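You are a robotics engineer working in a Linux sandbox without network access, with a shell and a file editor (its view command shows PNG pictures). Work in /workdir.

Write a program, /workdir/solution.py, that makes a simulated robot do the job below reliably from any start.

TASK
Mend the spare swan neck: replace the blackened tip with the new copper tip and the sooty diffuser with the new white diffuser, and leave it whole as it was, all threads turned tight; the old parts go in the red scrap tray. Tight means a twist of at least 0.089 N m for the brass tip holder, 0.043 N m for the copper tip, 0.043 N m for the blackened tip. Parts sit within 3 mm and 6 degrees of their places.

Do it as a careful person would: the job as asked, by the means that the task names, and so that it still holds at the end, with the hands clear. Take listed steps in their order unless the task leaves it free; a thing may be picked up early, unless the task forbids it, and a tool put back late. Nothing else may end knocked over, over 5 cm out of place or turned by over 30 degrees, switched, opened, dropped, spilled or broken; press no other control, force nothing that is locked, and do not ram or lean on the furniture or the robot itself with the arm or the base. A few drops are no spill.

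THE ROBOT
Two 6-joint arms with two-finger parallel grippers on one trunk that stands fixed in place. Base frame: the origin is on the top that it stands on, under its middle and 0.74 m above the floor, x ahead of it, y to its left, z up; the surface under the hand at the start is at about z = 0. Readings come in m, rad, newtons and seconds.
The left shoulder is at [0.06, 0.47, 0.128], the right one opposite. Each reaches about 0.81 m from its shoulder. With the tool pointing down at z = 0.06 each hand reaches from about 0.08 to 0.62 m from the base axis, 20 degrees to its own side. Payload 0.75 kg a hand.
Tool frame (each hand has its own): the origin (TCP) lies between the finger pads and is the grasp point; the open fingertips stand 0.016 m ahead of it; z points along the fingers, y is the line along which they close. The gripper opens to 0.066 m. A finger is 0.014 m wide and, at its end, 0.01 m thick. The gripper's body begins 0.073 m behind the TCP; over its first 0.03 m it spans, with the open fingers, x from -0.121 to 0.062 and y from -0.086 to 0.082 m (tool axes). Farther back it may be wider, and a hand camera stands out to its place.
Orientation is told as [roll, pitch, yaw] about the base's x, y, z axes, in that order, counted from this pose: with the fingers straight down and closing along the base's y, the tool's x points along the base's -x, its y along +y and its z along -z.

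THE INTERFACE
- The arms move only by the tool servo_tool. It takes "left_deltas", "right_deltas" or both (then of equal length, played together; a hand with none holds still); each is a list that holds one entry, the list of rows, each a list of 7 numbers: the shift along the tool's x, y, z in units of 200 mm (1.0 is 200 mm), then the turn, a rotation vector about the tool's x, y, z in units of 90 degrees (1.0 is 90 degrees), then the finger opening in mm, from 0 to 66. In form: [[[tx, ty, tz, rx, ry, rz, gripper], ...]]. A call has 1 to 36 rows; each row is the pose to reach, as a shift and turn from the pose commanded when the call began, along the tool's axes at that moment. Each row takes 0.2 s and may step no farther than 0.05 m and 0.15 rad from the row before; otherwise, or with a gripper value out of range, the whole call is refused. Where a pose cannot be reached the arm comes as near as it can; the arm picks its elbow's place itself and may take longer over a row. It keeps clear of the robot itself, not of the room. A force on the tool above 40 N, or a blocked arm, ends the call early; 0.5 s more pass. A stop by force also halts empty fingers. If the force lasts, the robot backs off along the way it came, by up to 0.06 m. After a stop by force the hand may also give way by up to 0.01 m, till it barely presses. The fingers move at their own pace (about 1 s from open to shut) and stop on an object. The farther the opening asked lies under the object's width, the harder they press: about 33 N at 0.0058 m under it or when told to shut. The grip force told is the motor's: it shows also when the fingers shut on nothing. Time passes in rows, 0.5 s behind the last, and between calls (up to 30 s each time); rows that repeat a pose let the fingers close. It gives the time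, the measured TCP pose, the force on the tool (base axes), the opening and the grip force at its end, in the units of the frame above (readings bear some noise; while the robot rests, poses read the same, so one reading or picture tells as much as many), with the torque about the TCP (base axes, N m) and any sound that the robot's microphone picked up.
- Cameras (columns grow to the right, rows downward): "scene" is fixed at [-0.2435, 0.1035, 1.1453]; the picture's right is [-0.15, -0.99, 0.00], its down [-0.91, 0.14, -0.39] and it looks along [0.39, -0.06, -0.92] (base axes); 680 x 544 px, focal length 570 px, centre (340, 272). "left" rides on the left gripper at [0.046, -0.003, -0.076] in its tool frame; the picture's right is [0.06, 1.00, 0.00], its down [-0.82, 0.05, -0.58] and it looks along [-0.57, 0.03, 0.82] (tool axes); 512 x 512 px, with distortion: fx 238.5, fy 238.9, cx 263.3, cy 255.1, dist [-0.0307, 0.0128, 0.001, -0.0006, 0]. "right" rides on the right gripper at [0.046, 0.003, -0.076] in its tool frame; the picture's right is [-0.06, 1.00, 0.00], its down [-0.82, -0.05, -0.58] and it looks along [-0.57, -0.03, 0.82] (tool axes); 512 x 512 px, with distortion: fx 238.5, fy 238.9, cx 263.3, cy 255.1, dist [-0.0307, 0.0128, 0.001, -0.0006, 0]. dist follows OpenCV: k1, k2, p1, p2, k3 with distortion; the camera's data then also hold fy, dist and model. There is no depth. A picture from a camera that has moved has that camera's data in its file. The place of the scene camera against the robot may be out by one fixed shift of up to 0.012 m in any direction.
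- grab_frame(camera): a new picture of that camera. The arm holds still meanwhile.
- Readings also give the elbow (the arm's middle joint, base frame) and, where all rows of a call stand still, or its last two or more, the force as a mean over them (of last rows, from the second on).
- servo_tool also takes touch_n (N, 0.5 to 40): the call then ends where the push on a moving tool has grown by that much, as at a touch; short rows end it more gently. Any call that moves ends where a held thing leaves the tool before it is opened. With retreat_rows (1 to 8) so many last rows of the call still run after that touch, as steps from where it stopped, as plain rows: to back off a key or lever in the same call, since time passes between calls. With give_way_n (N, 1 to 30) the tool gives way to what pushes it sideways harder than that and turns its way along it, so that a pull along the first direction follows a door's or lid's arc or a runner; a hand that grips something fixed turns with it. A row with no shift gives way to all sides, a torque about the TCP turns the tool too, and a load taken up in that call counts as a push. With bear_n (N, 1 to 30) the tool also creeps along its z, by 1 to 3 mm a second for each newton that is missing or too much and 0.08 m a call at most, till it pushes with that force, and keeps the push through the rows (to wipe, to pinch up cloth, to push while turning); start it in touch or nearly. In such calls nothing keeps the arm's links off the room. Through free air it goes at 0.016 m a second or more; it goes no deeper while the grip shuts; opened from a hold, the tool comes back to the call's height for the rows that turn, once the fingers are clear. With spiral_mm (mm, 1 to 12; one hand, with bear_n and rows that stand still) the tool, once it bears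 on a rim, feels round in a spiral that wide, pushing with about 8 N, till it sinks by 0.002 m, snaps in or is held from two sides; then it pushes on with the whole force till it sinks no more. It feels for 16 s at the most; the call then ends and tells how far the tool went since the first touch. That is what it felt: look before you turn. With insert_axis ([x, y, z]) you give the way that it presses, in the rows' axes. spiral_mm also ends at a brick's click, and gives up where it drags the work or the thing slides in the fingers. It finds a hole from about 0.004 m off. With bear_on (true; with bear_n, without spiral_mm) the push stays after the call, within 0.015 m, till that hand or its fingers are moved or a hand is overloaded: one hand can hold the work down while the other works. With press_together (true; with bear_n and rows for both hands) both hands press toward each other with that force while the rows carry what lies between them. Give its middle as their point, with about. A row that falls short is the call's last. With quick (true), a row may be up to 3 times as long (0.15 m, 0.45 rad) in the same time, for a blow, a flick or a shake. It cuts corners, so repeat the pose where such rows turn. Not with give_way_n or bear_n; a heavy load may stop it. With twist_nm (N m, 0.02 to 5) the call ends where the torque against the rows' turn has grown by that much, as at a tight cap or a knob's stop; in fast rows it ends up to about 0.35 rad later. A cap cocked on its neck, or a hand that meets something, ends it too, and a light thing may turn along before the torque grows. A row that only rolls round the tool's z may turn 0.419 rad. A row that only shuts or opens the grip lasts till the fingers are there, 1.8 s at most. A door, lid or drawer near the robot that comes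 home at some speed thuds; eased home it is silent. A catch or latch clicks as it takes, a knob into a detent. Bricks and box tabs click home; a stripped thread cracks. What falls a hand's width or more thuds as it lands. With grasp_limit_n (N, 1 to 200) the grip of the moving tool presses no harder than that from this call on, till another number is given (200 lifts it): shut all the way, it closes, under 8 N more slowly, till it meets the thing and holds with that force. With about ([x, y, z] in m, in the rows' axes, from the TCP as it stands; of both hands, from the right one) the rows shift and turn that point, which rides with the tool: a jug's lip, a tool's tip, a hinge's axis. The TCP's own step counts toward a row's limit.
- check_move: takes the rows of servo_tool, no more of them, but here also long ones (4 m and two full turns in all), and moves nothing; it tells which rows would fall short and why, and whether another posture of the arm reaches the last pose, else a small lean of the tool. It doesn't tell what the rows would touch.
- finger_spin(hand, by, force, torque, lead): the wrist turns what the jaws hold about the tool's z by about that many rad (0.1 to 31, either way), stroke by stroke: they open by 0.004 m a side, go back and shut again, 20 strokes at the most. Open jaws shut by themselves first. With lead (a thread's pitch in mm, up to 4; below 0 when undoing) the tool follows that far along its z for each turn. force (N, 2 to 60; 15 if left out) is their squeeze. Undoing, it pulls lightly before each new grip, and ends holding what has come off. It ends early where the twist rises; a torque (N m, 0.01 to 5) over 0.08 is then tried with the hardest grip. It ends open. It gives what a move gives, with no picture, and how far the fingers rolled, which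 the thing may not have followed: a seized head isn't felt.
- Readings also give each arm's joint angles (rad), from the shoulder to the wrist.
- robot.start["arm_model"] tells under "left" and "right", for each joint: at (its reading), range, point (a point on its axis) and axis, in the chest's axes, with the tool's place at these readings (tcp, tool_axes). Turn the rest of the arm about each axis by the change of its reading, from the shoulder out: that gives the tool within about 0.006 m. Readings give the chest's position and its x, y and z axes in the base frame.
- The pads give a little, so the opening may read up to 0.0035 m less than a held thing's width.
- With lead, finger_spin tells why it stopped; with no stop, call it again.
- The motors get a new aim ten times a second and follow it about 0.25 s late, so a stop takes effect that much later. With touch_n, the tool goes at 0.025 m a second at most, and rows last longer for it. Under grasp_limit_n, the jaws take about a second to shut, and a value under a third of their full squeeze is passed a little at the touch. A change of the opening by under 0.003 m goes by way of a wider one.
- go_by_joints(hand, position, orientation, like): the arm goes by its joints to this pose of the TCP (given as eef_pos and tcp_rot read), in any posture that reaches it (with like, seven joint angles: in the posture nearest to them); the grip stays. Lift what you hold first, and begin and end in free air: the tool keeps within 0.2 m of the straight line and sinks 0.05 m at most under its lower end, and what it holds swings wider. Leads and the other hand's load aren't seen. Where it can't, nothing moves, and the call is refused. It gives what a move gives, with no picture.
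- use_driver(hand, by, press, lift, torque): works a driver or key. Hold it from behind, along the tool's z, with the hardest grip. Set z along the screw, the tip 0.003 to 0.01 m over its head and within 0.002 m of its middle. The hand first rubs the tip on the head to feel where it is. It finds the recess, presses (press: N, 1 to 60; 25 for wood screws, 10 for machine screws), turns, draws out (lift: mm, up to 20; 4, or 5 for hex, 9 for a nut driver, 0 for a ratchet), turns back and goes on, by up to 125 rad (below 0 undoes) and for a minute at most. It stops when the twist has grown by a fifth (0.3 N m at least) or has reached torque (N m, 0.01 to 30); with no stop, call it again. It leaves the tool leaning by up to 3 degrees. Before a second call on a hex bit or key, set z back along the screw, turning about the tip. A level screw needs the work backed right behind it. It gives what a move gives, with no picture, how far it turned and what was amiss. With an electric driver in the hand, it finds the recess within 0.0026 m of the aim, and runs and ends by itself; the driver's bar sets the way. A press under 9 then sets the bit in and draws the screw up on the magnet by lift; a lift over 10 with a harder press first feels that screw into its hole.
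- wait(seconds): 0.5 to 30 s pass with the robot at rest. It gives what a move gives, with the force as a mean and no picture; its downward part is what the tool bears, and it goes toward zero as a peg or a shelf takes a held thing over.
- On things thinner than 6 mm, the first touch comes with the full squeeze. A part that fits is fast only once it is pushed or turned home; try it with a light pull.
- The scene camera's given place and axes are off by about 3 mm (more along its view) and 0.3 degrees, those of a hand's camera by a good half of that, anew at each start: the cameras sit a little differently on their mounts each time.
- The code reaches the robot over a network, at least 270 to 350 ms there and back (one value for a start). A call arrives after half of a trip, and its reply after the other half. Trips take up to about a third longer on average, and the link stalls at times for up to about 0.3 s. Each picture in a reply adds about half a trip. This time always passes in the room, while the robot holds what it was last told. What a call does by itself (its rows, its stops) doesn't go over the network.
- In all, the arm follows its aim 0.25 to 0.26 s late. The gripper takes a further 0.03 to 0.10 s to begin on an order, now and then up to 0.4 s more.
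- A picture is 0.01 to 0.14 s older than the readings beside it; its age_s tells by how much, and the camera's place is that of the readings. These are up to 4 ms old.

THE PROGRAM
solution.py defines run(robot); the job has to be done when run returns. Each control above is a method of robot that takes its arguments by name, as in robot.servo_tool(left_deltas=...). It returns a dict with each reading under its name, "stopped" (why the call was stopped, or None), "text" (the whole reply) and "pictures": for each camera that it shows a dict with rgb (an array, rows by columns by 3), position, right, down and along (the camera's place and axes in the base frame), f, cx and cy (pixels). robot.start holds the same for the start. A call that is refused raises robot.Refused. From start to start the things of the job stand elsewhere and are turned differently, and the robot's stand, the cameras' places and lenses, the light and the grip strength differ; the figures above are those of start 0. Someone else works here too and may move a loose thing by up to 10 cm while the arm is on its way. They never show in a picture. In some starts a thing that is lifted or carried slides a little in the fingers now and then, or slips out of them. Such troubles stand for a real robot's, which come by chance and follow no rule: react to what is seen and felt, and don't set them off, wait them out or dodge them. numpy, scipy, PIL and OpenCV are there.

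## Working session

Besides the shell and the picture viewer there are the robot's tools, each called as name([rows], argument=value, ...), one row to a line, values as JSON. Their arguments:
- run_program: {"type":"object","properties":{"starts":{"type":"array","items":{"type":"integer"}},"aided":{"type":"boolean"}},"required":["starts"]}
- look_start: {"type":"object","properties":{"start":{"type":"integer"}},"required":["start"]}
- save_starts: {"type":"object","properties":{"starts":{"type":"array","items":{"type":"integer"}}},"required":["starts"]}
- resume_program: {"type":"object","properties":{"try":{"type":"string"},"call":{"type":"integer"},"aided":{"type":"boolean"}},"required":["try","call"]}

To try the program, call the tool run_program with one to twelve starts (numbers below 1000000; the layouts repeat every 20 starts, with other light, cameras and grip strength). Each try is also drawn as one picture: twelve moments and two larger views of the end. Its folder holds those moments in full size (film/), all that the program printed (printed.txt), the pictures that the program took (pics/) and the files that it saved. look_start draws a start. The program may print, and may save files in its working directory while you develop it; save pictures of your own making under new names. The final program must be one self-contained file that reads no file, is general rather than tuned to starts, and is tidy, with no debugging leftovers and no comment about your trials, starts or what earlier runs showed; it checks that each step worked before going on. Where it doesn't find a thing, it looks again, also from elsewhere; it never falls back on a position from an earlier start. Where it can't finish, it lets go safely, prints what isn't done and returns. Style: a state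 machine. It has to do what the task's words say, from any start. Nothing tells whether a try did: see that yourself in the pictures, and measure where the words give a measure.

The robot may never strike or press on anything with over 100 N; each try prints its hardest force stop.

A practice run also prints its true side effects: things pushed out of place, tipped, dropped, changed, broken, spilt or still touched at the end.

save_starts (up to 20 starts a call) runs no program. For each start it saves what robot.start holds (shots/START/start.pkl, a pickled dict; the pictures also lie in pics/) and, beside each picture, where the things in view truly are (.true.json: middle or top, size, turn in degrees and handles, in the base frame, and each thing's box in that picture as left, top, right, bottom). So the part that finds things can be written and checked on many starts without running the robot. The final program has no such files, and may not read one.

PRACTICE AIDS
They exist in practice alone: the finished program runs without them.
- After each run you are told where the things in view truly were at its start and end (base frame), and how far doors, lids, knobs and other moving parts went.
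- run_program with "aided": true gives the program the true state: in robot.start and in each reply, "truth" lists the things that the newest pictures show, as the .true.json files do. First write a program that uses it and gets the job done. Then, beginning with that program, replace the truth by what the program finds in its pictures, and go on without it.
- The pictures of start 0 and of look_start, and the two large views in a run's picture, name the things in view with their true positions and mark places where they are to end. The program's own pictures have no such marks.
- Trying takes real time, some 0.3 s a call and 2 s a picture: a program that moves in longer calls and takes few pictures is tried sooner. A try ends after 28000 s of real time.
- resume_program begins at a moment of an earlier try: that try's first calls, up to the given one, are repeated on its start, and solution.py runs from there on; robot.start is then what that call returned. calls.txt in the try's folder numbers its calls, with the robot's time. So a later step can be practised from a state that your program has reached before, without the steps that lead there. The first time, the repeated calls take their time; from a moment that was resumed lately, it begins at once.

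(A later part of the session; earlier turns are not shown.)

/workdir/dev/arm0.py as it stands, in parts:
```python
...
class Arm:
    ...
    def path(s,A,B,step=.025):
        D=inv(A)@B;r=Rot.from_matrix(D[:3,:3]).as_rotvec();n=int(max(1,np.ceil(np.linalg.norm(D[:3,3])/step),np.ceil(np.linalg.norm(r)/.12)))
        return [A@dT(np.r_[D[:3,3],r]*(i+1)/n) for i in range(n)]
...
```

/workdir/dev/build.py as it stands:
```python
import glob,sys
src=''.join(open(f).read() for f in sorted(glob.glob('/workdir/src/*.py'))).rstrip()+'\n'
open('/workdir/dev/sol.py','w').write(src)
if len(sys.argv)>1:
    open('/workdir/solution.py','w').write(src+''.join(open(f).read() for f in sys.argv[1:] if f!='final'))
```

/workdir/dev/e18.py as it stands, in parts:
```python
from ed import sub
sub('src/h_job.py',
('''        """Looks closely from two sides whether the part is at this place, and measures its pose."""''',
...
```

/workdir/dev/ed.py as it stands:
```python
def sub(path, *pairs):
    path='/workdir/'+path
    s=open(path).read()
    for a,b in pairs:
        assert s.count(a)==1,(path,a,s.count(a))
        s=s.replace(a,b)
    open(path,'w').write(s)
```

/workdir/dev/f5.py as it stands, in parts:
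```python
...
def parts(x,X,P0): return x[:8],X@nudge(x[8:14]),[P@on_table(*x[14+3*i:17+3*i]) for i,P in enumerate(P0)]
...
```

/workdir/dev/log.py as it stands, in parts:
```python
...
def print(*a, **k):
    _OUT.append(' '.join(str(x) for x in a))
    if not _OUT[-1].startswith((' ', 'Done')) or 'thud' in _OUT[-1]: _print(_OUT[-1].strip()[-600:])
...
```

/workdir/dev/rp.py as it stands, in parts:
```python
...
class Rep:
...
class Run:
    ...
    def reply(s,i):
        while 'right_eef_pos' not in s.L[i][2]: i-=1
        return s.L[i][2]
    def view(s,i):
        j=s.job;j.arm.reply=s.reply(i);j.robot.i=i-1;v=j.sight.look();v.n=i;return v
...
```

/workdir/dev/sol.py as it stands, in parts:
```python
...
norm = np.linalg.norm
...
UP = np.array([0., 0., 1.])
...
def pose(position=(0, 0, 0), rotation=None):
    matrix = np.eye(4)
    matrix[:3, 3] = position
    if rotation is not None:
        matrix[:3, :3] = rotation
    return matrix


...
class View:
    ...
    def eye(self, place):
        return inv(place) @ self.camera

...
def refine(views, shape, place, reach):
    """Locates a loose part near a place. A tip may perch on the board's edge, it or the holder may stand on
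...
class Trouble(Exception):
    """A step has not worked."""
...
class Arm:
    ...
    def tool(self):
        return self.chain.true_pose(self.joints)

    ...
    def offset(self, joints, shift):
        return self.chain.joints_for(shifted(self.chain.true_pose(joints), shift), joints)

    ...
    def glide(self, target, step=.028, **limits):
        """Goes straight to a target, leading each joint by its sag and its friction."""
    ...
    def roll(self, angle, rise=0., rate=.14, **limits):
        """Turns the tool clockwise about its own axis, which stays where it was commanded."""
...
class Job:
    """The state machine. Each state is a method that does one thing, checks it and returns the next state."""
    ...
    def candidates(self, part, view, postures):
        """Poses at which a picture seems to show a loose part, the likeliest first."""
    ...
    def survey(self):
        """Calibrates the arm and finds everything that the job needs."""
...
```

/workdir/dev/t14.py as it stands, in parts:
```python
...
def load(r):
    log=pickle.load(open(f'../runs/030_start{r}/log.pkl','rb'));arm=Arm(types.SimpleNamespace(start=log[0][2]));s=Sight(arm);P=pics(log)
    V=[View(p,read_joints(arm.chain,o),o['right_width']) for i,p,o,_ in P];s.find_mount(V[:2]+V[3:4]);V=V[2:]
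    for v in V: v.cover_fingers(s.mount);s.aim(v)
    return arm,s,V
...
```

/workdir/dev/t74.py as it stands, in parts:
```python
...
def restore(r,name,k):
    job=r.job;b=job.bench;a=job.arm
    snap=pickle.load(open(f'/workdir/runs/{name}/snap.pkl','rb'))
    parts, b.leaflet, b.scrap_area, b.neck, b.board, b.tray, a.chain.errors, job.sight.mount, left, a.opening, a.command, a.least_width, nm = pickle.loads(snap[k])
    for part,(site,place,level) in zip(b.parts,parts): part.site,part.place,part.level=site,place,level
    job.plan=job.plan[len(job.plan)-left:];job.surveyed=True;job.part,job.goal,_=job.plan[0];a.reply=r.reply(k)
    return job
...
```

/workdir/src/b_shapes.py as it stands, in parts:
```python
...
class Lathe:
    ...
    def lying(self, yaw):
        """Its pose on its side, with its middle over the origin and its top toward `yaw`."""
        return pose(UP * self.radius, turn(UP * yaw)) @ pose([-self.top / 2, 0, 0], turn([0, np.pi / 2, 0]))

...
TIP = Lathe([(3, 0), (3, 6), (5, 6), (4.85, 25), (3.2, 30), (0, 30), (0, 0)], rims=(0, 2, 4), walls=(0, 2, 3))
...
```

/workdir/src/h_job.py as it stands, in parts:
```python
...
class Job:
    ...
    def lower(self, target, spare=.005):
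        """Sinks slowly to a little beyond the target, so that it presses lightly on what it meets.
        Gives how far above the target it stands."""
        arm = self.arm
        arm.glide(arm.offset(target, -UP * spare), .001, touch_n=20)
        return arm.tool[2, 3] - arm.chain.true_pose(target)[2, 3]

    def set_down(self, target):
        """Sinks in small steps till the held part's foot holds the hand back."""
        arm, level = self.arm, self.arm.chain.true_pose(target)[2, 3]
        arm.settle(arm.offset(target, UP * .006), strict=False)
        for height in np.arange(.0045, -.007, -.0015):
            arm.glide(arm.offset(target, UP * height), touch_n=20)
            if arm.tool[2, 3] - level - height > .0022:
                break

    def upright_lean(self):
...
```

View /workdir/runs/065_start1403/film.png

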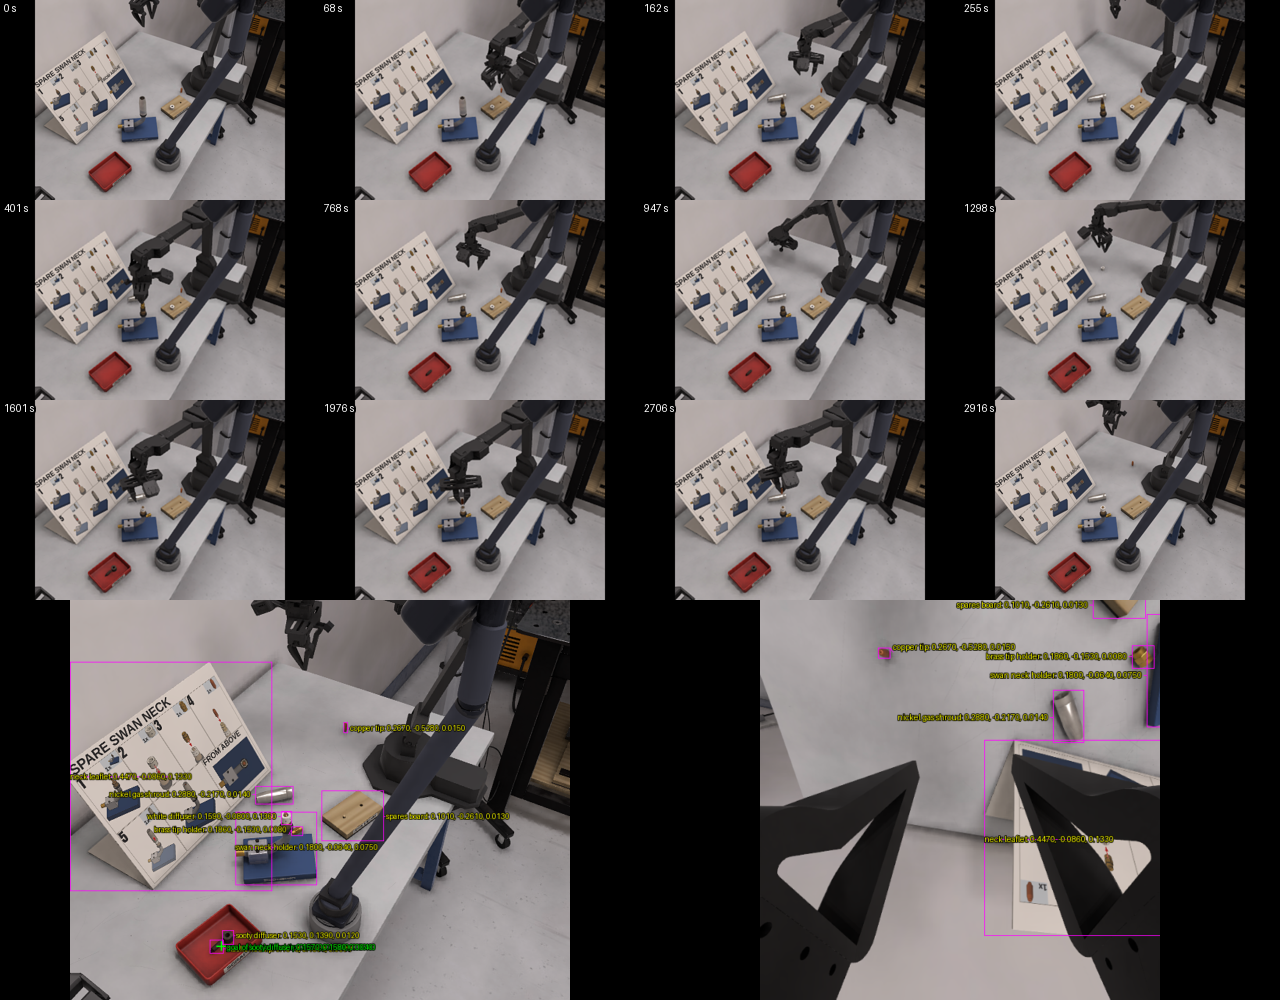

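```bash
cd /workdir/dev; python3 build.py; cat > t81.py <<'E'
from t74 import *
import glob
def one(name):
    r=Run(name); j=Job(Rep(r.L)); j.survey()
    snap=pickle.load(open(f'/workdir/runs/{name}/snap.pkl','rb')); parts=pickle.loads(snap[min(snap)])[0]
    return '%s diffuser %.1f tip %.1f'%(name,1000*norm((j.bench.new_diffuser.place-parts[1][1])[:3,3]),1000*norm((j.bench.new_tip.place-parts[4][1])[:3,3]))
if __name__=='__main__':
    from multiprocessing import Pool
    names=[os.path.basename(d) for d in sorted(glob.glob('/workdir/runs/064_*'))]
    print('\n'.join(Pool(4).map(one,names)))
    name='064_start1403';r=Run(name);job=restore(r,name,747)
    for k in (760,786,804,836,868,877,909,973):
        k=min(i for i in r.pics if i>=k)
        print(k,[(np.round(p[:3,3]*1000).tolist(),np.round(p[2,2])) for p in job.candidates(job.part,r.view(k),([np.eye(4)],[TIP.lying(y) for y in np.arange(15)*np.pi/15]))[:2]])
    j=max(i for i in r.pics if i<765)
    print(refine([r.view(j),r.view(765)],TIP,pose([.19,-.507,-.004]),.01))
E
time python3 t81.py
```

```text
064_start1382 diffuser 0.0 tip 0.0
064_start1403 diffuser 0.0 tip 0.0
064_start1424 diffuser 0.0 tip 0.0
064_start1445 diffuser 0.0 tip 0.0
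064_start1466 diffuser 0.0 tip 0.0
064_start1487 diffuser 0.0 tip 0.0
064_start1508 diffuser 0.0 tip 0.0
064_start1529 diffuser 0.0 tip 0.0
064_start1550 diffuser 0.0 tip 0.0
064_start1571 diffuser 0.0 tip 0.0
760 [([190.0, -507.0, -4.0], np.float64(1.0))]
786 [([238.0, -12.0, -4.0], np.float64(1.0)), ([225.0, -14.0, 1.0], np.float64(0.0))]
804 [([190.0, -507.0, -4.0], np.float64(1.0)), ([190.0, -504.0, 1.0], np.float64(0.0))]
836 [([160.0, -103.0, 21.0], np.float64(-0.0)), ([146.0, -93.0, 21.0], np.float64(0.0))]
868 [([250.0, -115.0, 1.0], np.float64(0.0)), ([250.0, -115.0, 1.0], np.float64(0.0))]
877 [([157.0, -99.0, 21.0], np.float64(0.0)), ([144.0, -85.0, 21.0], np.float64(0.0))]
909 [([249.0, 5.0, 1.0], np.float64(-0.0)), ([235.0, -25.0, 1.0], np.float64(0.0))]
973 [([177.0, -88.0, 21.0], np.float64(0.0)), ([150.0, -101.0, 21.0], np.float64(0.0))]
(array([[ 1.  , -0.  ,  0.02,  0.19],
       [ 0.  , -1.  , -0.02, -0.51],
       [ 0.02,  0.02, -1.  ,  0.03],
       [ 0.  ,  0.  ,  0.  ,  1.  ]]), np.float64(0.6015625))
real	1m40.483s
user	2m39.527s
sys	0m4.357s
```

```bash
cd /workdir; python3 dev/build.py final; awk 'length>120' solution.py; python3 -m pyflakes solution.py 2>&1 | head; python3 -c "import solution"; cp solution.py dev/solution_066.txt; wc -l solution.py
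```

```text
python3.13: No module named pyflakes
1598 solution.py
```

run_program(starts=[1592,1613,1634,1655,1676,1697,1718,1739,1760,1781,1802,1823], aided=false)

```text
start 1592: the program ran to its end; ended at 1296 s after 586 calls; force stops 0; side effects: none; picture: runs/066_start1592/film.png
truly, at the start (base frame, m): swan neck holder middle [0.24, -0.063, 0.075], turned -109.0 degrees; white diffuser middle [0.127, -0.223, 0.028], turned -86.0 degrees; nickel gas shroud middle [0.231, -0.088, 0.154], turned -109.0 degrees; blackened tip middle [0.231, -0.088, 0.179], turned -109.0 degrees; red scrap tray top [0.107, 0.136, 0.004], turned -91.0 degrees; neck leaflet middle [0.458, -0.093, 0.133], turned -93.0 degrees; spares board middle [0.128, -0.251, 0.013], turned -86.0 degrees
truly, at the end (base frame, m): swan neck holder middle [0.24, -0.063, 0.075], turned -109.0 degrees; nickel gas shroud middle [0.23, -0.088, 0.154], turned -104.0 degrees; blackened tip middle [0.106, 0.147, 0.009], turned -5.0 degrees; sooty diffuser middle [0.107, 0.122, 0.012], turned -91.0 degrees; red scrap tray top [0.107, 0.14, 0.004], turned -91.0 degrees; spares board middle [0.128, -0.251, 0.013], turned -86.0 degrees; neck leaflet middle [0.458, -0.093, 0.133], turned -93.0 degrees
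Done: take the shroud off
Done: tighten the holder, so that it stays when the tip is undone
Done: scrap the blackened tip
Done: take the holder off
Done: scrap the sooty diffuser
Done: fit the white diffuser
mount: the part has slipped out of the fingers
mount: the part has slipped out of the fingers
Done: screw the holder on
Done: screw the copper tip in
Done: push the shroud on

start 1613: the program ran to its end; ended at 1198 s after 547 calls; force stops 0; side effects: none; picture: runs/066_start1613/film.png
truly, at the start (base frame, m): swan neck holder middle [0.216, -0.061, 0.075], turned -39.0 degrees; white diffuser middle [0.106, -0.212, 0.028], turned -88.0 degrees; copper tip middle [0.203, -0.233, 0.015], turned -65.0 degrees; nickel gas shroud middle [0.237, -0.077, 0.154], turned -39.0 degrees; red scrap tray top [0.109, 0.137, 0.004], turned -80.0 degrees; spares board middle [0.107, -0.24, 0.013], turned -88.0 degrees
truly, at the end (base frame, m): swan neck holder middle [0.216, -0.061, 0.075], turned -39.0 degrees; nickel gas shroud middle [0.237, -0.077, 0.154], turned -39.0 degrees; blackened tip middle [0.104, 0.146, 0.009], turned -4.0 degrees; sooty diffuser middle [0.111, 0.117, 0.012], turned -20.0 degrees; red scrap tray top [0.109, 0.139, 0.004], turned -80.0 degrees; spares board middle [0.107, -0.24, 0.013], turned -88.0 degrees; neck leaflet middle [0.483, -0.058, 0.133], turned -87.0 degrees
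Done: take the shroud off
Done: tighten the holder, so that it stays when the tip is undone
Done: scrap the blackened tip
Done: take the holder off
Done: scrap the sooty diffuser
Done: fit the white diffuser
Done: screw the holder on
Done: screw the copper tip in
Done: push the shroud on

start 1634: the program ran to its end; ended at 1100 s after 528 calls; force stops 0; side effects: none; picture: runs/066_start1634/film.png
truly, at the start (base frame, m): swan neck holder middle [0.158, -0.079, 0.075], turned -65.0 degrees; white diffuser middle [0.101, -0.259, 0.028], turned -68.0 degrees; copper tip middle [0.021, -0.265, 0.015], turned -54.0 degrees; nickel gas shroud middle [0.169, -0.104, 0.154], turned -65.0 degrees; red scrap tray top [0.119, 0.102, 0.004], turned -94.0 degrees; spares board middle [0.112, -0.284, 0.013], turned -68.0 degrees; neck leaflet middle [0.398, -0.083, 0.133], turned -93.0 degrees
truly, at the end (base frame, m): swan neck holder middle [0.158, -0.079, 0.075], turned -65.0 degrees; nickel gas shroud middle [0.169, -0.103, 0.154], turned -62.0 degrees; blackened tip middle [0.12, 0.114, 0.009], turned -7.0 degrees; sooty diffuser middle [0.118, 0.088, 0.012], turned -53.0 degrees; red scrap tray top [0.119, 0.106, 0.004], turned -94.0 degrees; spares board middle [0.112, -0.284, 0.013], turned -68.0 degrees; neck leaflet middle [0.398, -0.083, 0.133], turned -93.0 degrees
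Done: take the shroud off
Done: tighten the holder, so that it stays when the tip is undone
Done: scrap the blackened tip
Done: take the holder off
Done: scrap the sooty diffuser
Done: fit the white diffuser
Done: screw the holder on
Done: screw the copper tip in
Done: push the shroud on

start 1655: the program ran to its end; ended at 1274 s after 618 calls; force stops 0; side effects: none; picture: runs/066_start1655/film.png
truly, at the start (base frame, m): swan neck holder middle [0.186, -0.061, 0.075], turned -33.0 degrees; white diffuser middle [0.141, -0.213, 0.028], turned -82.0 degrees; copper tip middle [0.085, -0.346, 0.015], turned 11.0 degrees; nickel gas shroud middle [0.208, -0.076, 0.154], turned -33.0 degrees; red scrap tray top [0.169, 0.146, 0.004], turned -97.0 degrees; spares board middle [0.145, -0.24, 0.013], turned -82.0 degrees
truly, at the end (base frame, m): swan neck holder middle [0.186, -0.062, 0.075], turned -34.0 degrees; nickel gas shroud middle [0.208, -0.078, 0.154], turned -35.0 degrees; blackened tip middle [0.17, 0.157, 0.009], turned -11.0 degrees; sooty diffuser middle [0.168, 0.131, 0.012], turned -24.0 degrees; red scrap tray top [0.17, 0.15, 0.004], turned -97.0 degrees; spares board middle [0.145, -0.24, 0.013], turned -82.0 degrees; neck leaflet middle [0.421, -0.052, 0.133], turned -91.0 degrees
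Done: take the shroud off
Done: tighten the holder, so that it stays when the tip is undone
Done: scrap the blackened tip
Done: take the holder off
Done: scrap the sooty diffuser
Done: fit the white diffuser
mount: the part has slipped out of the fingers
Done: screw the holder on
Done: screw the copper tip in
Done: push the shroud on

start 1676: the program ran to its end; ended at 1190 s after 535 calls; force stops 0; side effects: none; picture: runs/066_start1676/film.png
truly, at the start (base frame, m): swan neck holder middle [0.192, -0.062, 0.075], turned -99.0 degrees; white diffuser middle [0.121, -0.214, 0.028], turned -108.0 degrees; copper tip middle [0.156, -0.348, 0.015], turned -123.0 degrees; nickel gas shroud middle [0.188, -0.088, 0.154], turned -99.0 degrees; red scrap tray top [0.146, 0.14, 0.004], turned -101.0 degrees; spares board middle [0.112, -0.241, 0.013], turned -108.0 degrees
truly, at the end (base frame, m): swan neck holder middle [0.192, -0.062, 0.075], turned -99.0 degrees; nickel gas shroud middle [0.189, -0.088, 0.154], turned -95.0 degrees; blackened tip middle [0.138, 0.152, 0.009], turned -13.0 degrees; sooty diffuser middle [0.144, 0.125, 0.012], turned -86.0 degrees; red scrap tray top [0.146, 0.142, 0.004], turned -101.0 degrees; spares board middle [0.112, -0.241, 0.013], turned -108.0 degrees; neck leaflet middle [0.426, -0.045, 0.133], turned -81.0 degrees
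Done: take the shroud off
Done: tighten the holder, so that it stays when the tip is undone
Done: scrap the blackened tip
Done: take the holder off
Done: scrap the sooty diffuser
Done: fit the white diffuser
Done: screw the holder on
Done: screw the copper tip in
Done: push the shroud on

start 1697: the program ran to its end; ended at 1141 s after 533 calls; force stops 0; side effects: none; picture: runs/066_start1697/film.png
truly, at the start (base frame, m): swan neck holder middle [0.203, -0.056, 0.075], turned -40.0 degrees; white diffuser middle [0.105, -0.238, 0.028], turned -89.0 degrees; copper tip middle [0.207, -0.204, 0.015], turned 79.0 degrees; nickel gas shroud middle [0.223, -0.074, 0.154], turned -40.0 degrees; blackened tip middle [0.223, -0.074, 0.179], turned -40.0 degrees; red scrap tray top [0.168, 0.143, 0.004], turned -87.0 degrees; neck leaflet middle [0.449, -0.04, 0.133], turned -81.0 degrees; spares board middle [0.105, -0.266, 0.013], turned -89.0 degrees
truly, at the end (base frame, m): swan neck holder middle [0.203, -0.057, 0.075], turned -41.0 degrees; copper tip middle [0.223, -0.074, 0.179], turned -99.0 degrees; nickel gas shroud middle [0.223, -0.074, 0.154], turned -39.0 degrees; blackened tip middle [0.167, 0.155, 0.009], turned -12.0 degrees; sooty diffuser middle [0.17, 0.124, 0.012], turned -28.0 degrees; red scrap tray top [0.168, 0.147, 0.004], turned -87.0 degrees; spares board middle [0.105, -0.266, 0.013], turned -89.0 degrees; neck leaflet middle [0.449, -0.04, 0.133], turned -81.0 degrees
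Done: take the shroud off
Done: tighten the holder, so that it stays when the tip is undone
Done: scrap the blackened tip
Done: take the holder off
Done: scrap the sooty diffuser
Done: fit the white diffuser
Done: screw the holder on
Done: screw the copper tip in
Done: push the shroud on

start 1718: the program ran to its end; ended at 1136 s after 536 calls; force stops 0; side effects: none; picture: runs/066_start1718/film.png
truly, at the start (base frame, m): swan neck holder middle [0.205, -0.035, 0.075], turned -63.0 degrees; white diffuser middle [0.158, -0.252, 0.028], turned -61.0 degrees; copper tip middle [0.061, -0.223, 0.015], turned -167.0 degrees; nickel gas shroud middle [0.217, -0.058, 0.154], turned -63.0 degrees; red scrap tray top [0.166, 0.154, 0.004], turned -91.0 degrees; spares board middle [0.171, -0.277, 0.013], turned -61.0 degrees; neck leaflet middle [0.462, -0.069, 0.133], turned -90.0 degrees
truly, at the end (base frame, m): swan neck holder middle [0.205, -0.035, 0.075], turned -63.0 degrees; nickel gas shroud middle [0.218, -0.058, 0.154], turned -64.0 degrees; blackened tip middle [0.164, 0.162, 0.009], turned -9.0 degrees; sooty diffuser middle [0.164, 0.132, 0.012], turned -53.0 degrees; red scrap tray top [0.166, 0.156, 0.004], turned -91.0 degrees; spares board middle [0.171, -0.277, 0.013], turned -61.0 degrees; neck leaflet middle [0.462, -0.069, 0.133], turned -90.0 degrees
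Done: take the shroud off
Done: tighten the holder, so that it stays when the tip is undone
Done: scrap the blackened tip
Done: take the holder off
Done: scrap the sooty diffuser
Done: fit the white diffuser
Done: screw the holder on
Done: screw the copper tip in
Done: push the shroud on

start 1739: the program ran to its end; ended at 1238 s after 571 calls; force stops 0; side effects: none; picture: runs/066_start1739/film.png
truly, at the start (base frame, m): swan neck holder middle [0.192, -0.068, 0.075], turned -113.0 degrees; white diffuser middle [0.091, -0.254, 0.028], turned -69.0 degrees; copper tip middle [0.07, -0.324, 0.029], turned -24.0 degrees; nickel gas shroud middle [0.181, -0.093, 0.154], turned -113.0 degrees; red scrap tray top [0.165, 0.156, 0.004], turned -118.0 degrees
truly, at the end (base frame, m): swan neck holder middle [0.192, -0.068, 0.075], turned -113.0 degrees; nickel gas shroud middle [0.182, -0.093, 0.154], turned -112.0 degrees; blackened tip middle [0.171, 0.164, 0.009], turned -12.0 degrees; sooty diffuser middle [0.152, 0.145, 0.012], turned -101.0 degrees; red scrap tray top [0.165, 0.159, 0.004], turned -118.0 degrees; spares board middle [0.101, -0.28, 0.013], turned -69.0 degrees; neck leaflet middle [0.463, -0.086, 0.133], turned -100.0 degrees
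Done: move the copper tip, which the board could knock over
Done: take the shroud off
Done: tighten the holder, so that it stays when the tip is undone
Done: scrap the blackened tip
Done: take the holder off
Done: scrap the sooty diffuser
Done: fit the white diffuser
Done: screw the holder on
Done: screw the copper tip in
Done: push the shroud on

start 1760: the program ran to its end; ended at 1148 s after 535 calls; force stops 0; side effects: none; picture: runs/066_start1760/film.png
truly, at the start (base frame, m): swan neck holder middle [0.193, -0.061, 0.075], turned -75.0 degrees; white diffuser middle [0.162, -0.232, 0.028], turned -92.0 degrees; copper tip middle [0.055, -0.324, 0.015], turned 25.0 degrees; nickel gas shroud middle [0.2, -0.087, 0.154], turned -75.0 degrees; red scrap tray top [0.135, 0.139, 0.004], turned -98.0 degrees; spares board middle [0.162, -0.26, 0.013], turned -92.0 degrees; neck leaflet middle [0.44, -0.066, 0.133], turned -90.0 degrees
truly, at the end (base frame, m): swan neck holder middle [0.193, -0.061, 0.075], turned -75.0 degrees; nickel gas shroud middle [0.2, -0.087, 0.154], turned -69.0 degrees; blackened tip middle [0.136, 0.148, 0.009], turned -8.0 degrees; sooty diffuser middle [0.133, 0.123, 0.012], turned -60.0 degrees; red scrap tray top [0.136, 0.143, 0.004], turned -98.0 degrees; spares board middle [0.162, -0.26, 0.013], turned -92.0 degrees; neck leaflet middle [0.44, -0.066, 0.133], turned -90.0 degrees
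Done: take the shroud off
Done: tighten the holder, so that it stays when the tip is undone
Done: scrap the blackened tip
Done: take the holder off
Done: scrap the sooty diffuser
Done: fit the white diffuser
Done: screw the holder on
Done: screw the copper tip in
Done: push the shroud on

start 1781: the program ran to its end; ended at 1260 s after 604 calls; force stops 0; side effects: none; picture: runs/066_start1781/film.png
truly, at the start (base frame, m): swan neck holder middle [0.153, -0.068, 0.075], turned -55.0 degrees; white diffuser middle [0.149, -0.249, 0.028], turned -88.0 degrees; copper tip middle [0.062, -0.344, 0.015], turned -33.0 degrees; nickel gas shroud middle [0.168, -0.09, 0.154], turned -55.0 degrees; red scrap tray top [0.163, 0.141, 0.004], turned -93.0 degrees; spares board middle [0.15, -0.277, 0.013], turned -88.0 degrees
truly, at the end (base frame, m): swan neck holder middle [0.153, -0.069, 0.075], turned -56.0 degrees; nickel gas shroud middle [0.168, -0.091, 0.154], turned -59.0 degrees; blackened tip middle [0.165, 0.152, 0.009], turned -11.0 degrees; sooty diffuser middle [0.161, 0.128, 0.012], turned -50.0 degrees; red scrap tray top [0.163, 0.143, 0.004], turned -93.0 degrees; spares board middle [0.15, -0.277, 0.013], turned -88.0 degrees; neck leaflet middle [0.44, -0.052, 0.133], turned -108.0 degrees
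Done: take the shroud off
Done: tighten the holder, so that it stays when the tip is undone
Done: scrap the blackened tip
Done: take the holder off
Done: scrap the sooty diffuser
Done: fit the white diffuser
Done: screw the holder on
Done: screw the copper tip in
mount: the shroud does not go on
Done: push the shroud on

start 1802: the program ran to its end; ended at 1159 s after 539 calls; force stops 0; side effects: none; picture: runs/066_start1802/film.png
truly, at the start (base frame, m): swan neck holder middle [0.197, -0.062, 0.075], turned -143.0 degrees; white diffuser middle [0.168, -0.226, 0.028], turned -92.0 degrees; copper tip middle [0.087, -0.198, 0.015], turned -147.0 degrees; nickel gas shroud middle [0.176, -0.078, 0.154], turned -143.0 degrees; blackened tip middle [0.176, -0.078, 0.179], turned -143.0 degrees; red scrap tray top [0.137, 0.149, 0.004], turned -69.0 degrees; spares board middle [0.168, -0.254, 0.013], turned -92.0 degrees; neck leaflet middle [0.449, -0.071, 0.133], turned -101.0 degrees
truly, at the end (base frame, m): swan neck holder middle [0.197, -0.062, 0.075], turned -143.0 degrees; copper tip middle [0.176, -0.078, 0.179], turned -1.0 degrees; nickel gas shroud middle [0.176, -0.078, 0.154], turned -143.0 degrees; blackened tip middle [0.129, 0.16, 0.009], turned 173.0 degrees; sooty diffuser middle [0.145, 0.136, 0.012], turned -133.0 degrees; red scrap tray top [0.137, 0.152, 0.004], turned -69.0 degrees; spares board middle [0.168, -0.254, 0.013], turned -92.0 degrees; neck leaflet middle [0.449, -0.071, 0.133], turned -101.0 degrees
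Done: take the shroud off
Done: tighten the holder, so that it stays when the tip is undone
Done: scrap the blackened tip
Done: take the holder off
Done: scrap the sooty diffuser
Done: fit the white diffuser
Done: screw the holder on
Done: screw the copper tip in
Done: push the shroud on

start 1823: the program ran to its end; ended at 1259 s after 625 calls; force stops 0; side effects: none; picture: runs/066_start1823/film.png
truly, at the start (base frame, m): swan neck holder middle [0.18, -0.064, 0.075], turned -144.0 degrees; white diffuser middle [0.109, -0.234, 0.028], turned -106.0 degrees; copper tip middle [0.13, -0.366, 0.015], turned -117.0 degrees; nickel gas shroud middle [0.159, -0.079, 0.154], turned -144.0 degrees; red scrap tray top [0.157, 0.155, 0.004], turned -104.0 degrees; spares board middle [0.101, -0.261, 0.013], turned -106.0 degrees; neck leaflet middle [0.447, -0.086, 0.133], turned -91.0 degrees
truly, at the end (base frame, m): swan neck holder middle [0.18, -0.063, 0.075], turned -144.0 degrees; nickel gas shroud middle [0.158, -0.079, 0.155], turned -146.0 degrees; blackened tip middle [0.157, 0.168, 0.009], turned 170.0 degrees; sooty diffuser middle [0.152, 0.144, 0.012], turned -142.0 degrees; red scrap tray top [0.157, 0.159, 0.004], turned -104.0 degrees; spares board middle [0.101, -0.261, 0.013], turned -106.0 degrees; neck leaflet middle [0.447, -0.086, 0.133], turned -91.0 degrees
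Done: take the shroud off
Done: tighten the holder, so that it stays when the tip is undone
Done: scrap the blackened tip
Done: take the holder off
Done: scrap the sooty diffuser
Done: fit the white diffuser
Done: screw the holder on
Done: screw the copper tip in
Done: push the shroud on
```

```bash
cd /workdir; ls runs/066_start1823 runs/066_start1823/film; tail -32 runs/066_start1823/calls.txt | cut -c1-220; grep -c . runs/066_start1823/calls.txt
```

```text
runs/066_start1823:
calls.txt
film
film.png
pics
printed.txt
solution.py

runs/066_start1823/film:
00_0s.png
01_49s.png
02_97s.png
03_142s.png
04_209s.png
05_301s.png
06_426s.png
07_591s.png
08_811s.png
09_957s.png
10_1121s.png
11_1259s.png
594 1188.4 s servo_tool
595 1190.8 s servo_tool
596 1191.1 s grab_frame
597 1193.9 s servo_tool
598 1195.6 s servo_tool
599 1197.2 s servo_tool
600 1200.0 s servo_tool
601 1201.8 s servo_tool
602 1202.1 s grab_frame
603 1205.2 s servo_tool
604 1209.5 s servo_tool
605 1209.8 s grab_frame
606 1211.7 s servo_tool
607 1213.3 s servo_tool
608 1213.6 s grab_frame
609 1218.6 s servo_tool
610 1220.2 s servo_tool
611 1221.9 s servo_tool
612 1223.5 s servo_tool
613 1225.1 s servo_tool
614 1230.2 s servo_tool
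615 1234.7 s servo_tool
616 1235.7 s servo_tool
617 1236.8 s go_by_joints
618 1238.2 s servo_tool
619 1240.2 s servo_tool
620 1243.9 s servo_tool
621 1244.2 s grab_frame
622 1250.4 s servo_tool
623 1250.7 s grab_frame
624 1253.6 s servo_tool
625 1259.3 s servo_tool
625
```

View /workdir/runs/066_start1823/film.png

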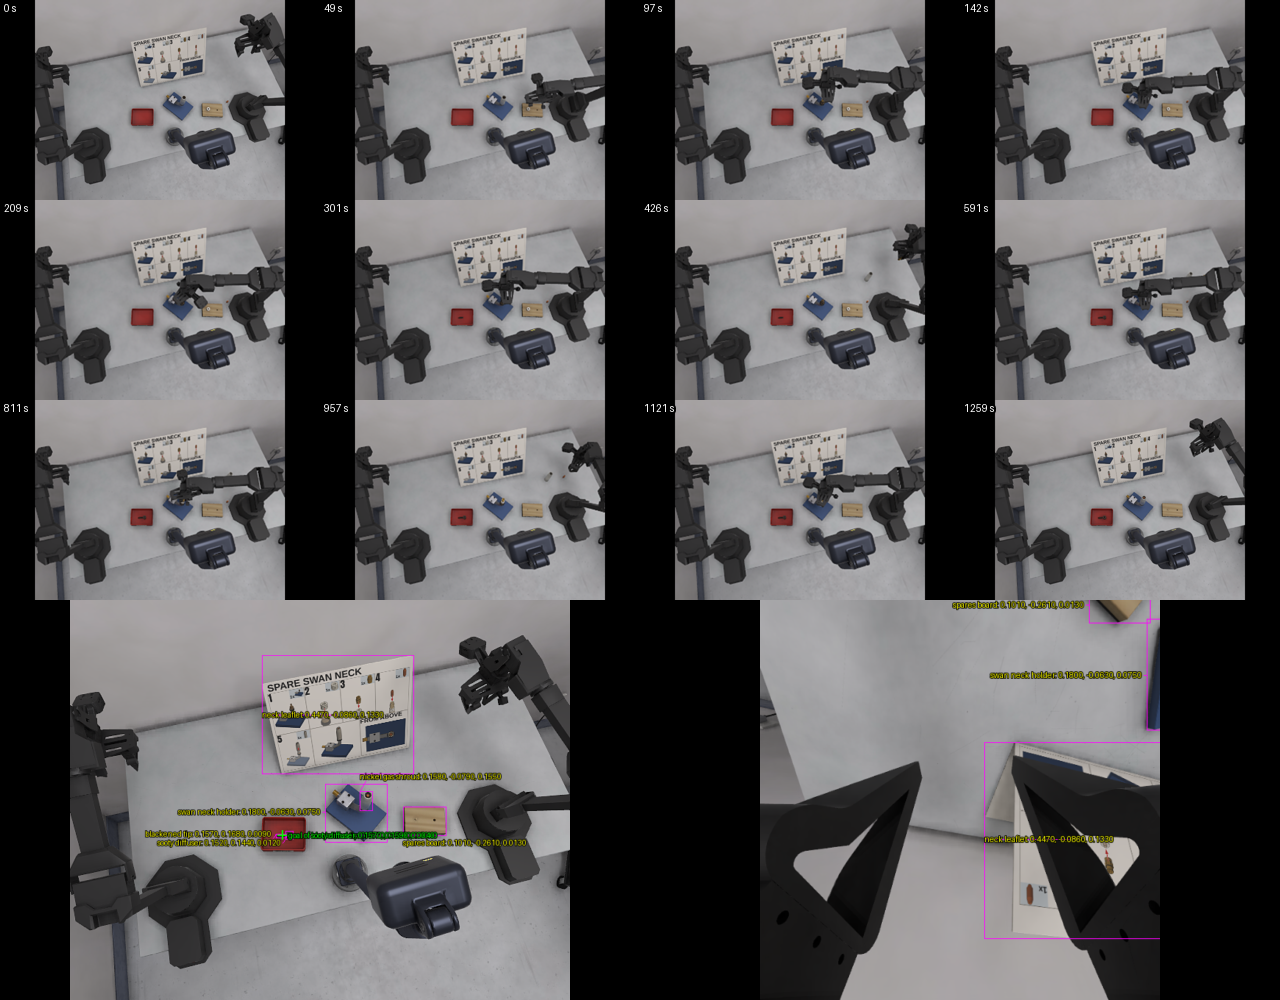

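View /workdir/runs/066_start1592/film.png

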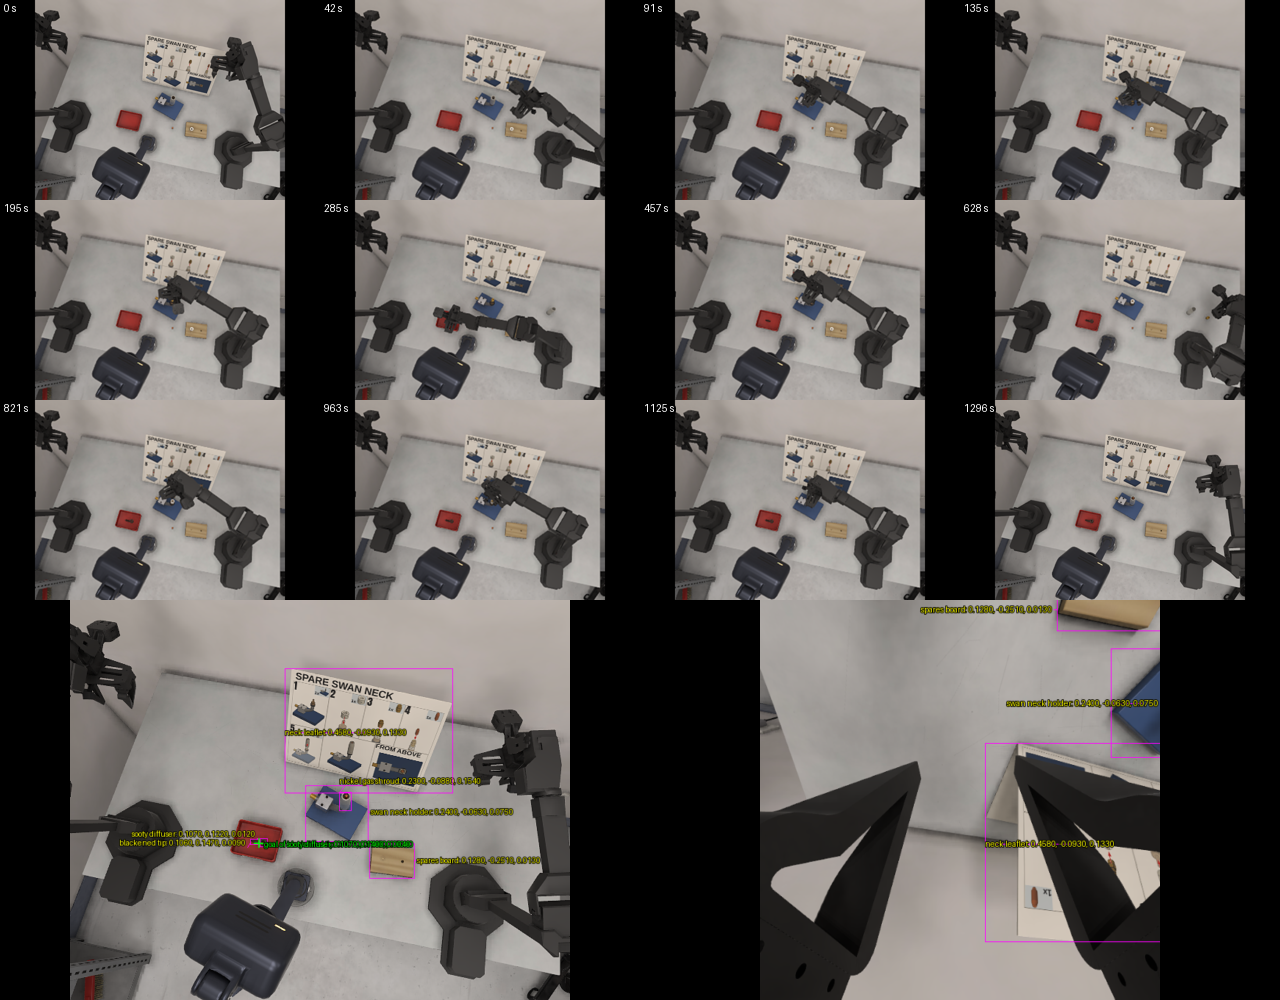

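```bash
cd /workdir; grep -h "snap_home" runs/060_*/detail.txt runs/064_*/detail.txt | cut -c1-260; cat > solution.py <<'E'
def run(robot):
    def show(tag, r):
        t = [x for x in robot.grab_frame(camera='scene').get('truth', []) if 'shroud' in x['name']]
        print(tag, [round(v * 1000, 1) for v in r['right_eef_pos']], r['right_ft_force'], r.get('heard'), r.get('stopped'), t and (t[0]['centre'], t[0]['tilt']))
    print(robot.start['text'][-500:])
    show('start', robot.start)
    for k in range(7):
        r = robot.servo_tool(right_deltas=[[[0, 0, .0075, 0, 0, 0, 0]]])
        show(k, r)
        if r['right_ft_force'][2] > 30: break
E
```

```text
    snap_home [(173.6, 1, None), (161.1, 11, None), (160.0, 12, 'snap'), (160.0, 18, None)]
    snap_home [(180.7, 0, None), (166.5, 17, 'snap'), (166.5, 19, None)]
    snap_home [(171.6, 1, None), (160.2, 10, None), (159.4, 9, 'snap'), (158.7, 17, None), (158.6, 19, None)]
    snap_home [(179.4, 2, None), (166.9, 10, None), (165.7, 11, 'snap'), (165.7, 17, None)]
    snap_home [(175.9, 0, None), (163.1, 10, None), (162.3, 10, 'snap'), (161.9, 16, None)]
    snap_home [(178.3, 0, None), (164.3, 8, None), (164.3, 9, 'snap')]
    snap_home [(177.8, 1, None), (165.8, 10, None), (164.5, 16, 'snap'), (164.5, 17, None)]
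    snap_home [(175.2, 5, None), (162.2, 10, 'snap'), (161.7, 16, None), (161.7, 17, None)]
    snap_home [(175.1, 4, None), (162.5, 10, 'snap'), (161.6, 15, None), (161.6, 18, None)]
    snap_home [(173.0, 2, None), (159.9, 10, 'snap'), (159.4, 10, None), (159.1, 16, None)]
    snap_home [(177.5, 1, None), (164.3, 10, 'snap'), (164.1, 17, None)]
```

resume_program(try="066_start1823", call=615, aided=true)

```text
start 1823: the program ran to its end; ended at 1235 s after 15 calls; force stops 0; side effects: tn nozzle is still touched; picture: runs/067_start1823/film.png
truly, at the start (base frame, m): swan neck holder middle [0.18, -0.064, 0.075], turned -144.0 degrees; white diffuser middle [0.109, -0.234, 0.028], turned -106.0 degrees; copper tip middle [0.13, -0.366, 0.015], turned -117.0 degrees; nickel gas shroud middle [0.159, -0.079, 0.154], turned -144.0 degrees; red scrap tray top [0.157, 0.155, 0.004], turned -104.0 degrees; spares board middle [0.101, -0.261, 0.013], turned -106.0 degrees; neck leaflet middle [0.447, -0.086, 0.133], turned -91.0 degrees
truly, at the end (base frame, m): swan neck holder middle [0.179, -0.063, 0.075], turned -144.0 degrees; copper tip middle [0.157, -0.079, 0.179], turned 60.0 degrees; nickel gas shroud middle [0.157, -0.079, 0.154], turned -146.0 degrees; blackened tip middle [0.159, 0.17, 0.009], turned 170.0 degrees; sooty diffuser middle [0.152, 0.14, 0.012], turned -141.0 degrees; red scrap tray top [0.157, 0.158, 0.004], turned -104.0 degrees; spares board middle [0.101, -0.261, 0.013], turned -106.0 degrees; red scrap tray middle [0.157, 0.158, 0.014], turned -104.0 degrees; neck leaflet middle [0.447, -0.086, 0.133], turned -91.0 degrees
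bow: [0.0248, 0.4682, 0.4305]
right_eef_pos: [0.1502, -0.0717, 0.1643]
right_tcp_rot: [0.014, -0.049, 1.311]
right_ft_force: [-0.5, 1.5, 10.4]
right_wrist_torque: [-0.06, 0.06, 0.03]
right_width: 0.0266
right_grip_force: 32.7
right_joint angles: [1.342, 0.148, 0.0, 1.595, 0.012, 1.349, 0.028]
right_elbow: [0.0833, -0.3666, 0.4141]
right joints allow a turn about the tool's z of: [2.967, -2.967]
chest position: [-0.0002, 0.0, 0.1279]
chest axes: [[1.0, 0.0, 0.0], [0.0, 1.0, 0.0], [0.0, 0.0, 1.0]]
start [150.2, -71.7, 164.3] [-0.5, 1.5, 10.4] None None []
0 [150.3, -71.6, 164.0] [0.6, 1.3, 10.0] snap None []
1 [150.4, -71.6, 163.3] [-1.4, 0.4, 10.1] None None []
2 [150.3, -71.7, 163.0] [-1.9, 0.6, 17.2] None None []
3 [150.3, -71.7, 162.9] [-1.5, -3.2, 18.9] None None []
4 [150.3, -71.6, 162.9] [-0.1, -1.4, 19.1] None None []
5 [150.3, -71.6, 162.9] [-0.9, -1.9, 22.4] None None []
6 [150.3, -71.6, 162.9] [-1.1, -2.7, 22.9] None None []
```

```bash
cd /workdir/dev; python3 - <<'E'
from ed import sub
sub('src/h_job.py',
('''        arm = self.arm
        reports = arm.reply['text']
        arm.glide(arm.offset(seated, -UP * .003), .001, touch_n=30)
        for _ in range(12):
            reports, before = reports + arm.reply['text'], arm.tool[2, 3]
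            arm.roll(0, -.0015)
            if 'snap' in reports and before - arm.tool[2, 3] < .0005:
                return
            if arm.reply['right_ft_force'][2] > 28:
                break
        raise Trouble('the shroud does not snap home')
''','''        arm = self.arm
        snapped = 'snap' in arm.reply['text']
        arm.glide(arm.offset(seated, -UP * .003), .001, touch_n=30)
        snapped, heights = snapped or 'snap' in arm.reply['text'], [np.inf, arm.tool[2, 3]]
        for _ in range(12):
            arm.roll(0, -.0015)
            snapped = snapped or 'snap' in arm.reply['text']
            heights.append(arm.tool[2, 3])
            if snapped and heights[-3] - heights[-1] < .0003 or arm.reply['right_ft_force'][2] > 28:
                break
        if not snapped:
            raise Trouble('the shroud does not snap home')
'''))
E
cd ..; python3 dev/build.py final; awk 'length>120' solution.py; grep -n "heard\|snap" runs/067_start1823/printed.txt | head; cat runs/066_start1781/printed.txt; awk '$1>520' runs/066_start1781/calls.txt | tr '\n' ';' | sed 's/ s servo_tool//g; s/ s grab_frame/G/g; s/ s go_by_joints/J/g'; ls runs/066_start1781/pics | tail -22
```

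```text
14:0 [150.3, -71.6, 164.0] [0.6, 1.3, 10.0] snap None []
Done: take the shroud off
Done: tighten the holder, so that it stays when the tip is undone
Done: scrap the blackened tip
Done: take the holder off
Done: scrap the sooty diffuser
Done: fit the white diffuser
Done: screw the holder on
Done: screw the copper tip in
mount: the shroud does not go on
Done: push the shroud on
521 1093.9;522 1095.1;523 1096.4;524 1097.6;525 1098.9;526 1100.1;527 1101.4;528 1102.6;529 1103.7;530 1104.7;531 1106.0;532 1107.0;533 1108.1;534 1109.1;535 1110.2;536 1111.2;537 1112.3J;538 1113.9;539 1115.8;540 1118.1;541 1119.7;542 1120.0G;543 1121.9;544 1127.8;545 1129.6;546 1129.9G;547 1131.9;548 1132.4 s check_move;549 1134.1;550 1141.6;551 1143.8;552 1144.2G;553 1149.6;554 1150.0G;555 1152.8 s check_move;556 1154.5;557 1156.8;558 1160.2;559 1162.7;560 1163.0G;561 1166.0;562 1167.4;563 1170.3;564 1172.2;565 1172.5G;566 1175.6;567 1179.7;568 1180.0G;569 1182.3;570 1183.9;571 1185.6;572 1187.2;573 1187.6G;574 1192.6;575 1194.2;576 1195.9;577 1199.6;578 1200.7J;579 1203.2;580 1205.0;581 1205.4G;582 1207.3;583 1208.9;584 1210.6;585 1210.9G;586 1215.8;587 1217.4;588 1219.1;589 1220.7;590 1222.4;591 1224.0;592 1229.1;593 1233.8;594 1234.9;595 1235.9;596 1237.0J;597 1238.7;598 1240.7;599 1244.4;600 1244.8G;601 1250.8;602 1251.2G;603 1254.5;604 1260.3;599_right.json
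599_right.png
605_right.json
605_right.png
607_right.json
607_right.png
613_right.json
613_right.png
618_right.json
618_right.png
622_right.json
622_right.png
627_right.json
627_right.png
635_right.json
635_right.png
639_right.json
639_right.png
655_right.json
655_right.png
657_right.json
657_right.png
```

```bash
cd /workdir; python3 - <<'E'
import cv2,glob,numpy as np
fs=sorted(glob.glob('runs/066_start1781/pics/*_right.png'))[-7:-1]
ims=[]
for f in fs:
    im=cv2.imread(f)[100:420,100:420]; im=cv2.resize(im,(420,420)); cv2.putText(im,f[-13:-10],(5,20),0,.7,(0,255,255),2); ims.append(im)
cv2.imwrite('v/s1781.png',np.vstack([np.hstack(ims[:3]),np.hstack(ims[3:])]))
E
```

```text
(no output)
```

View /workdir/v/s1781.png

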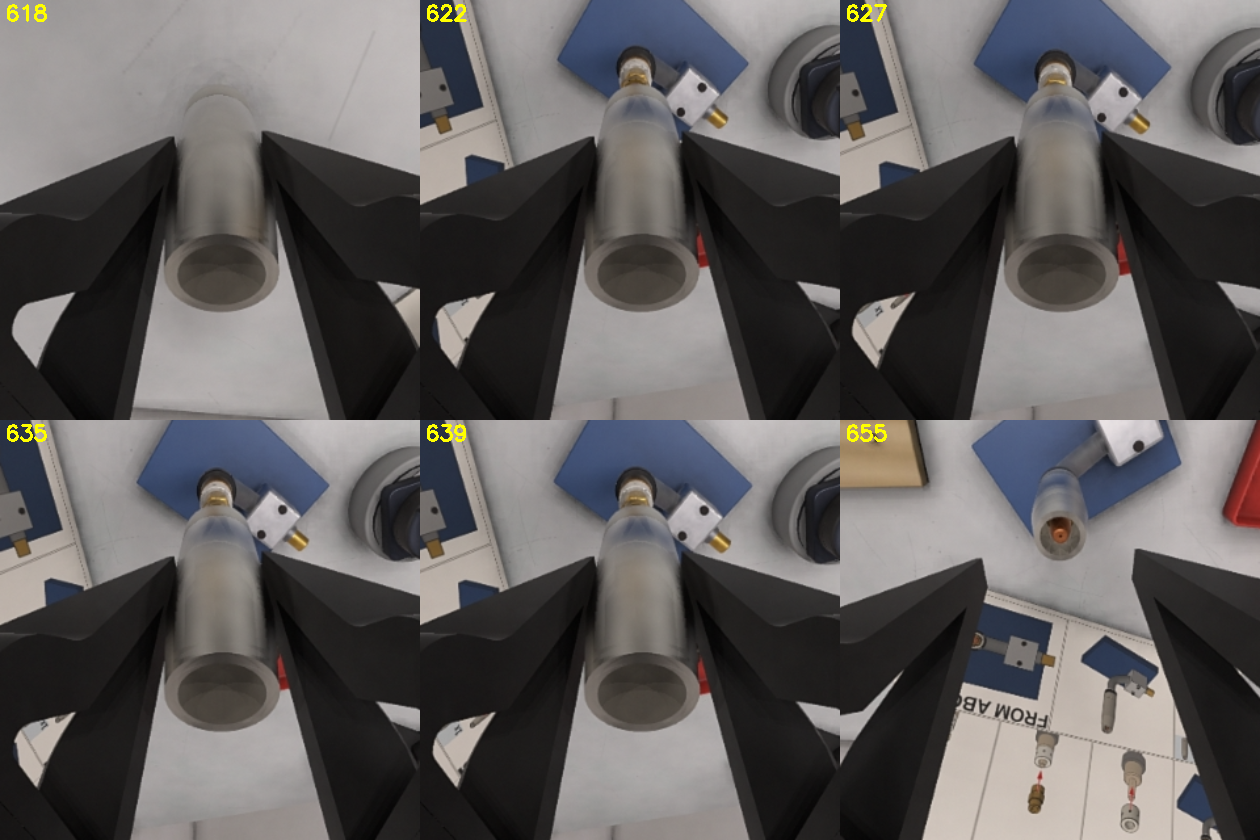

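```bash
cd /workdir; python3 dev/build.py final; python3 -c "import solution"; cp solution.py dev/solution_068.txt
```

```text
(no output)
```

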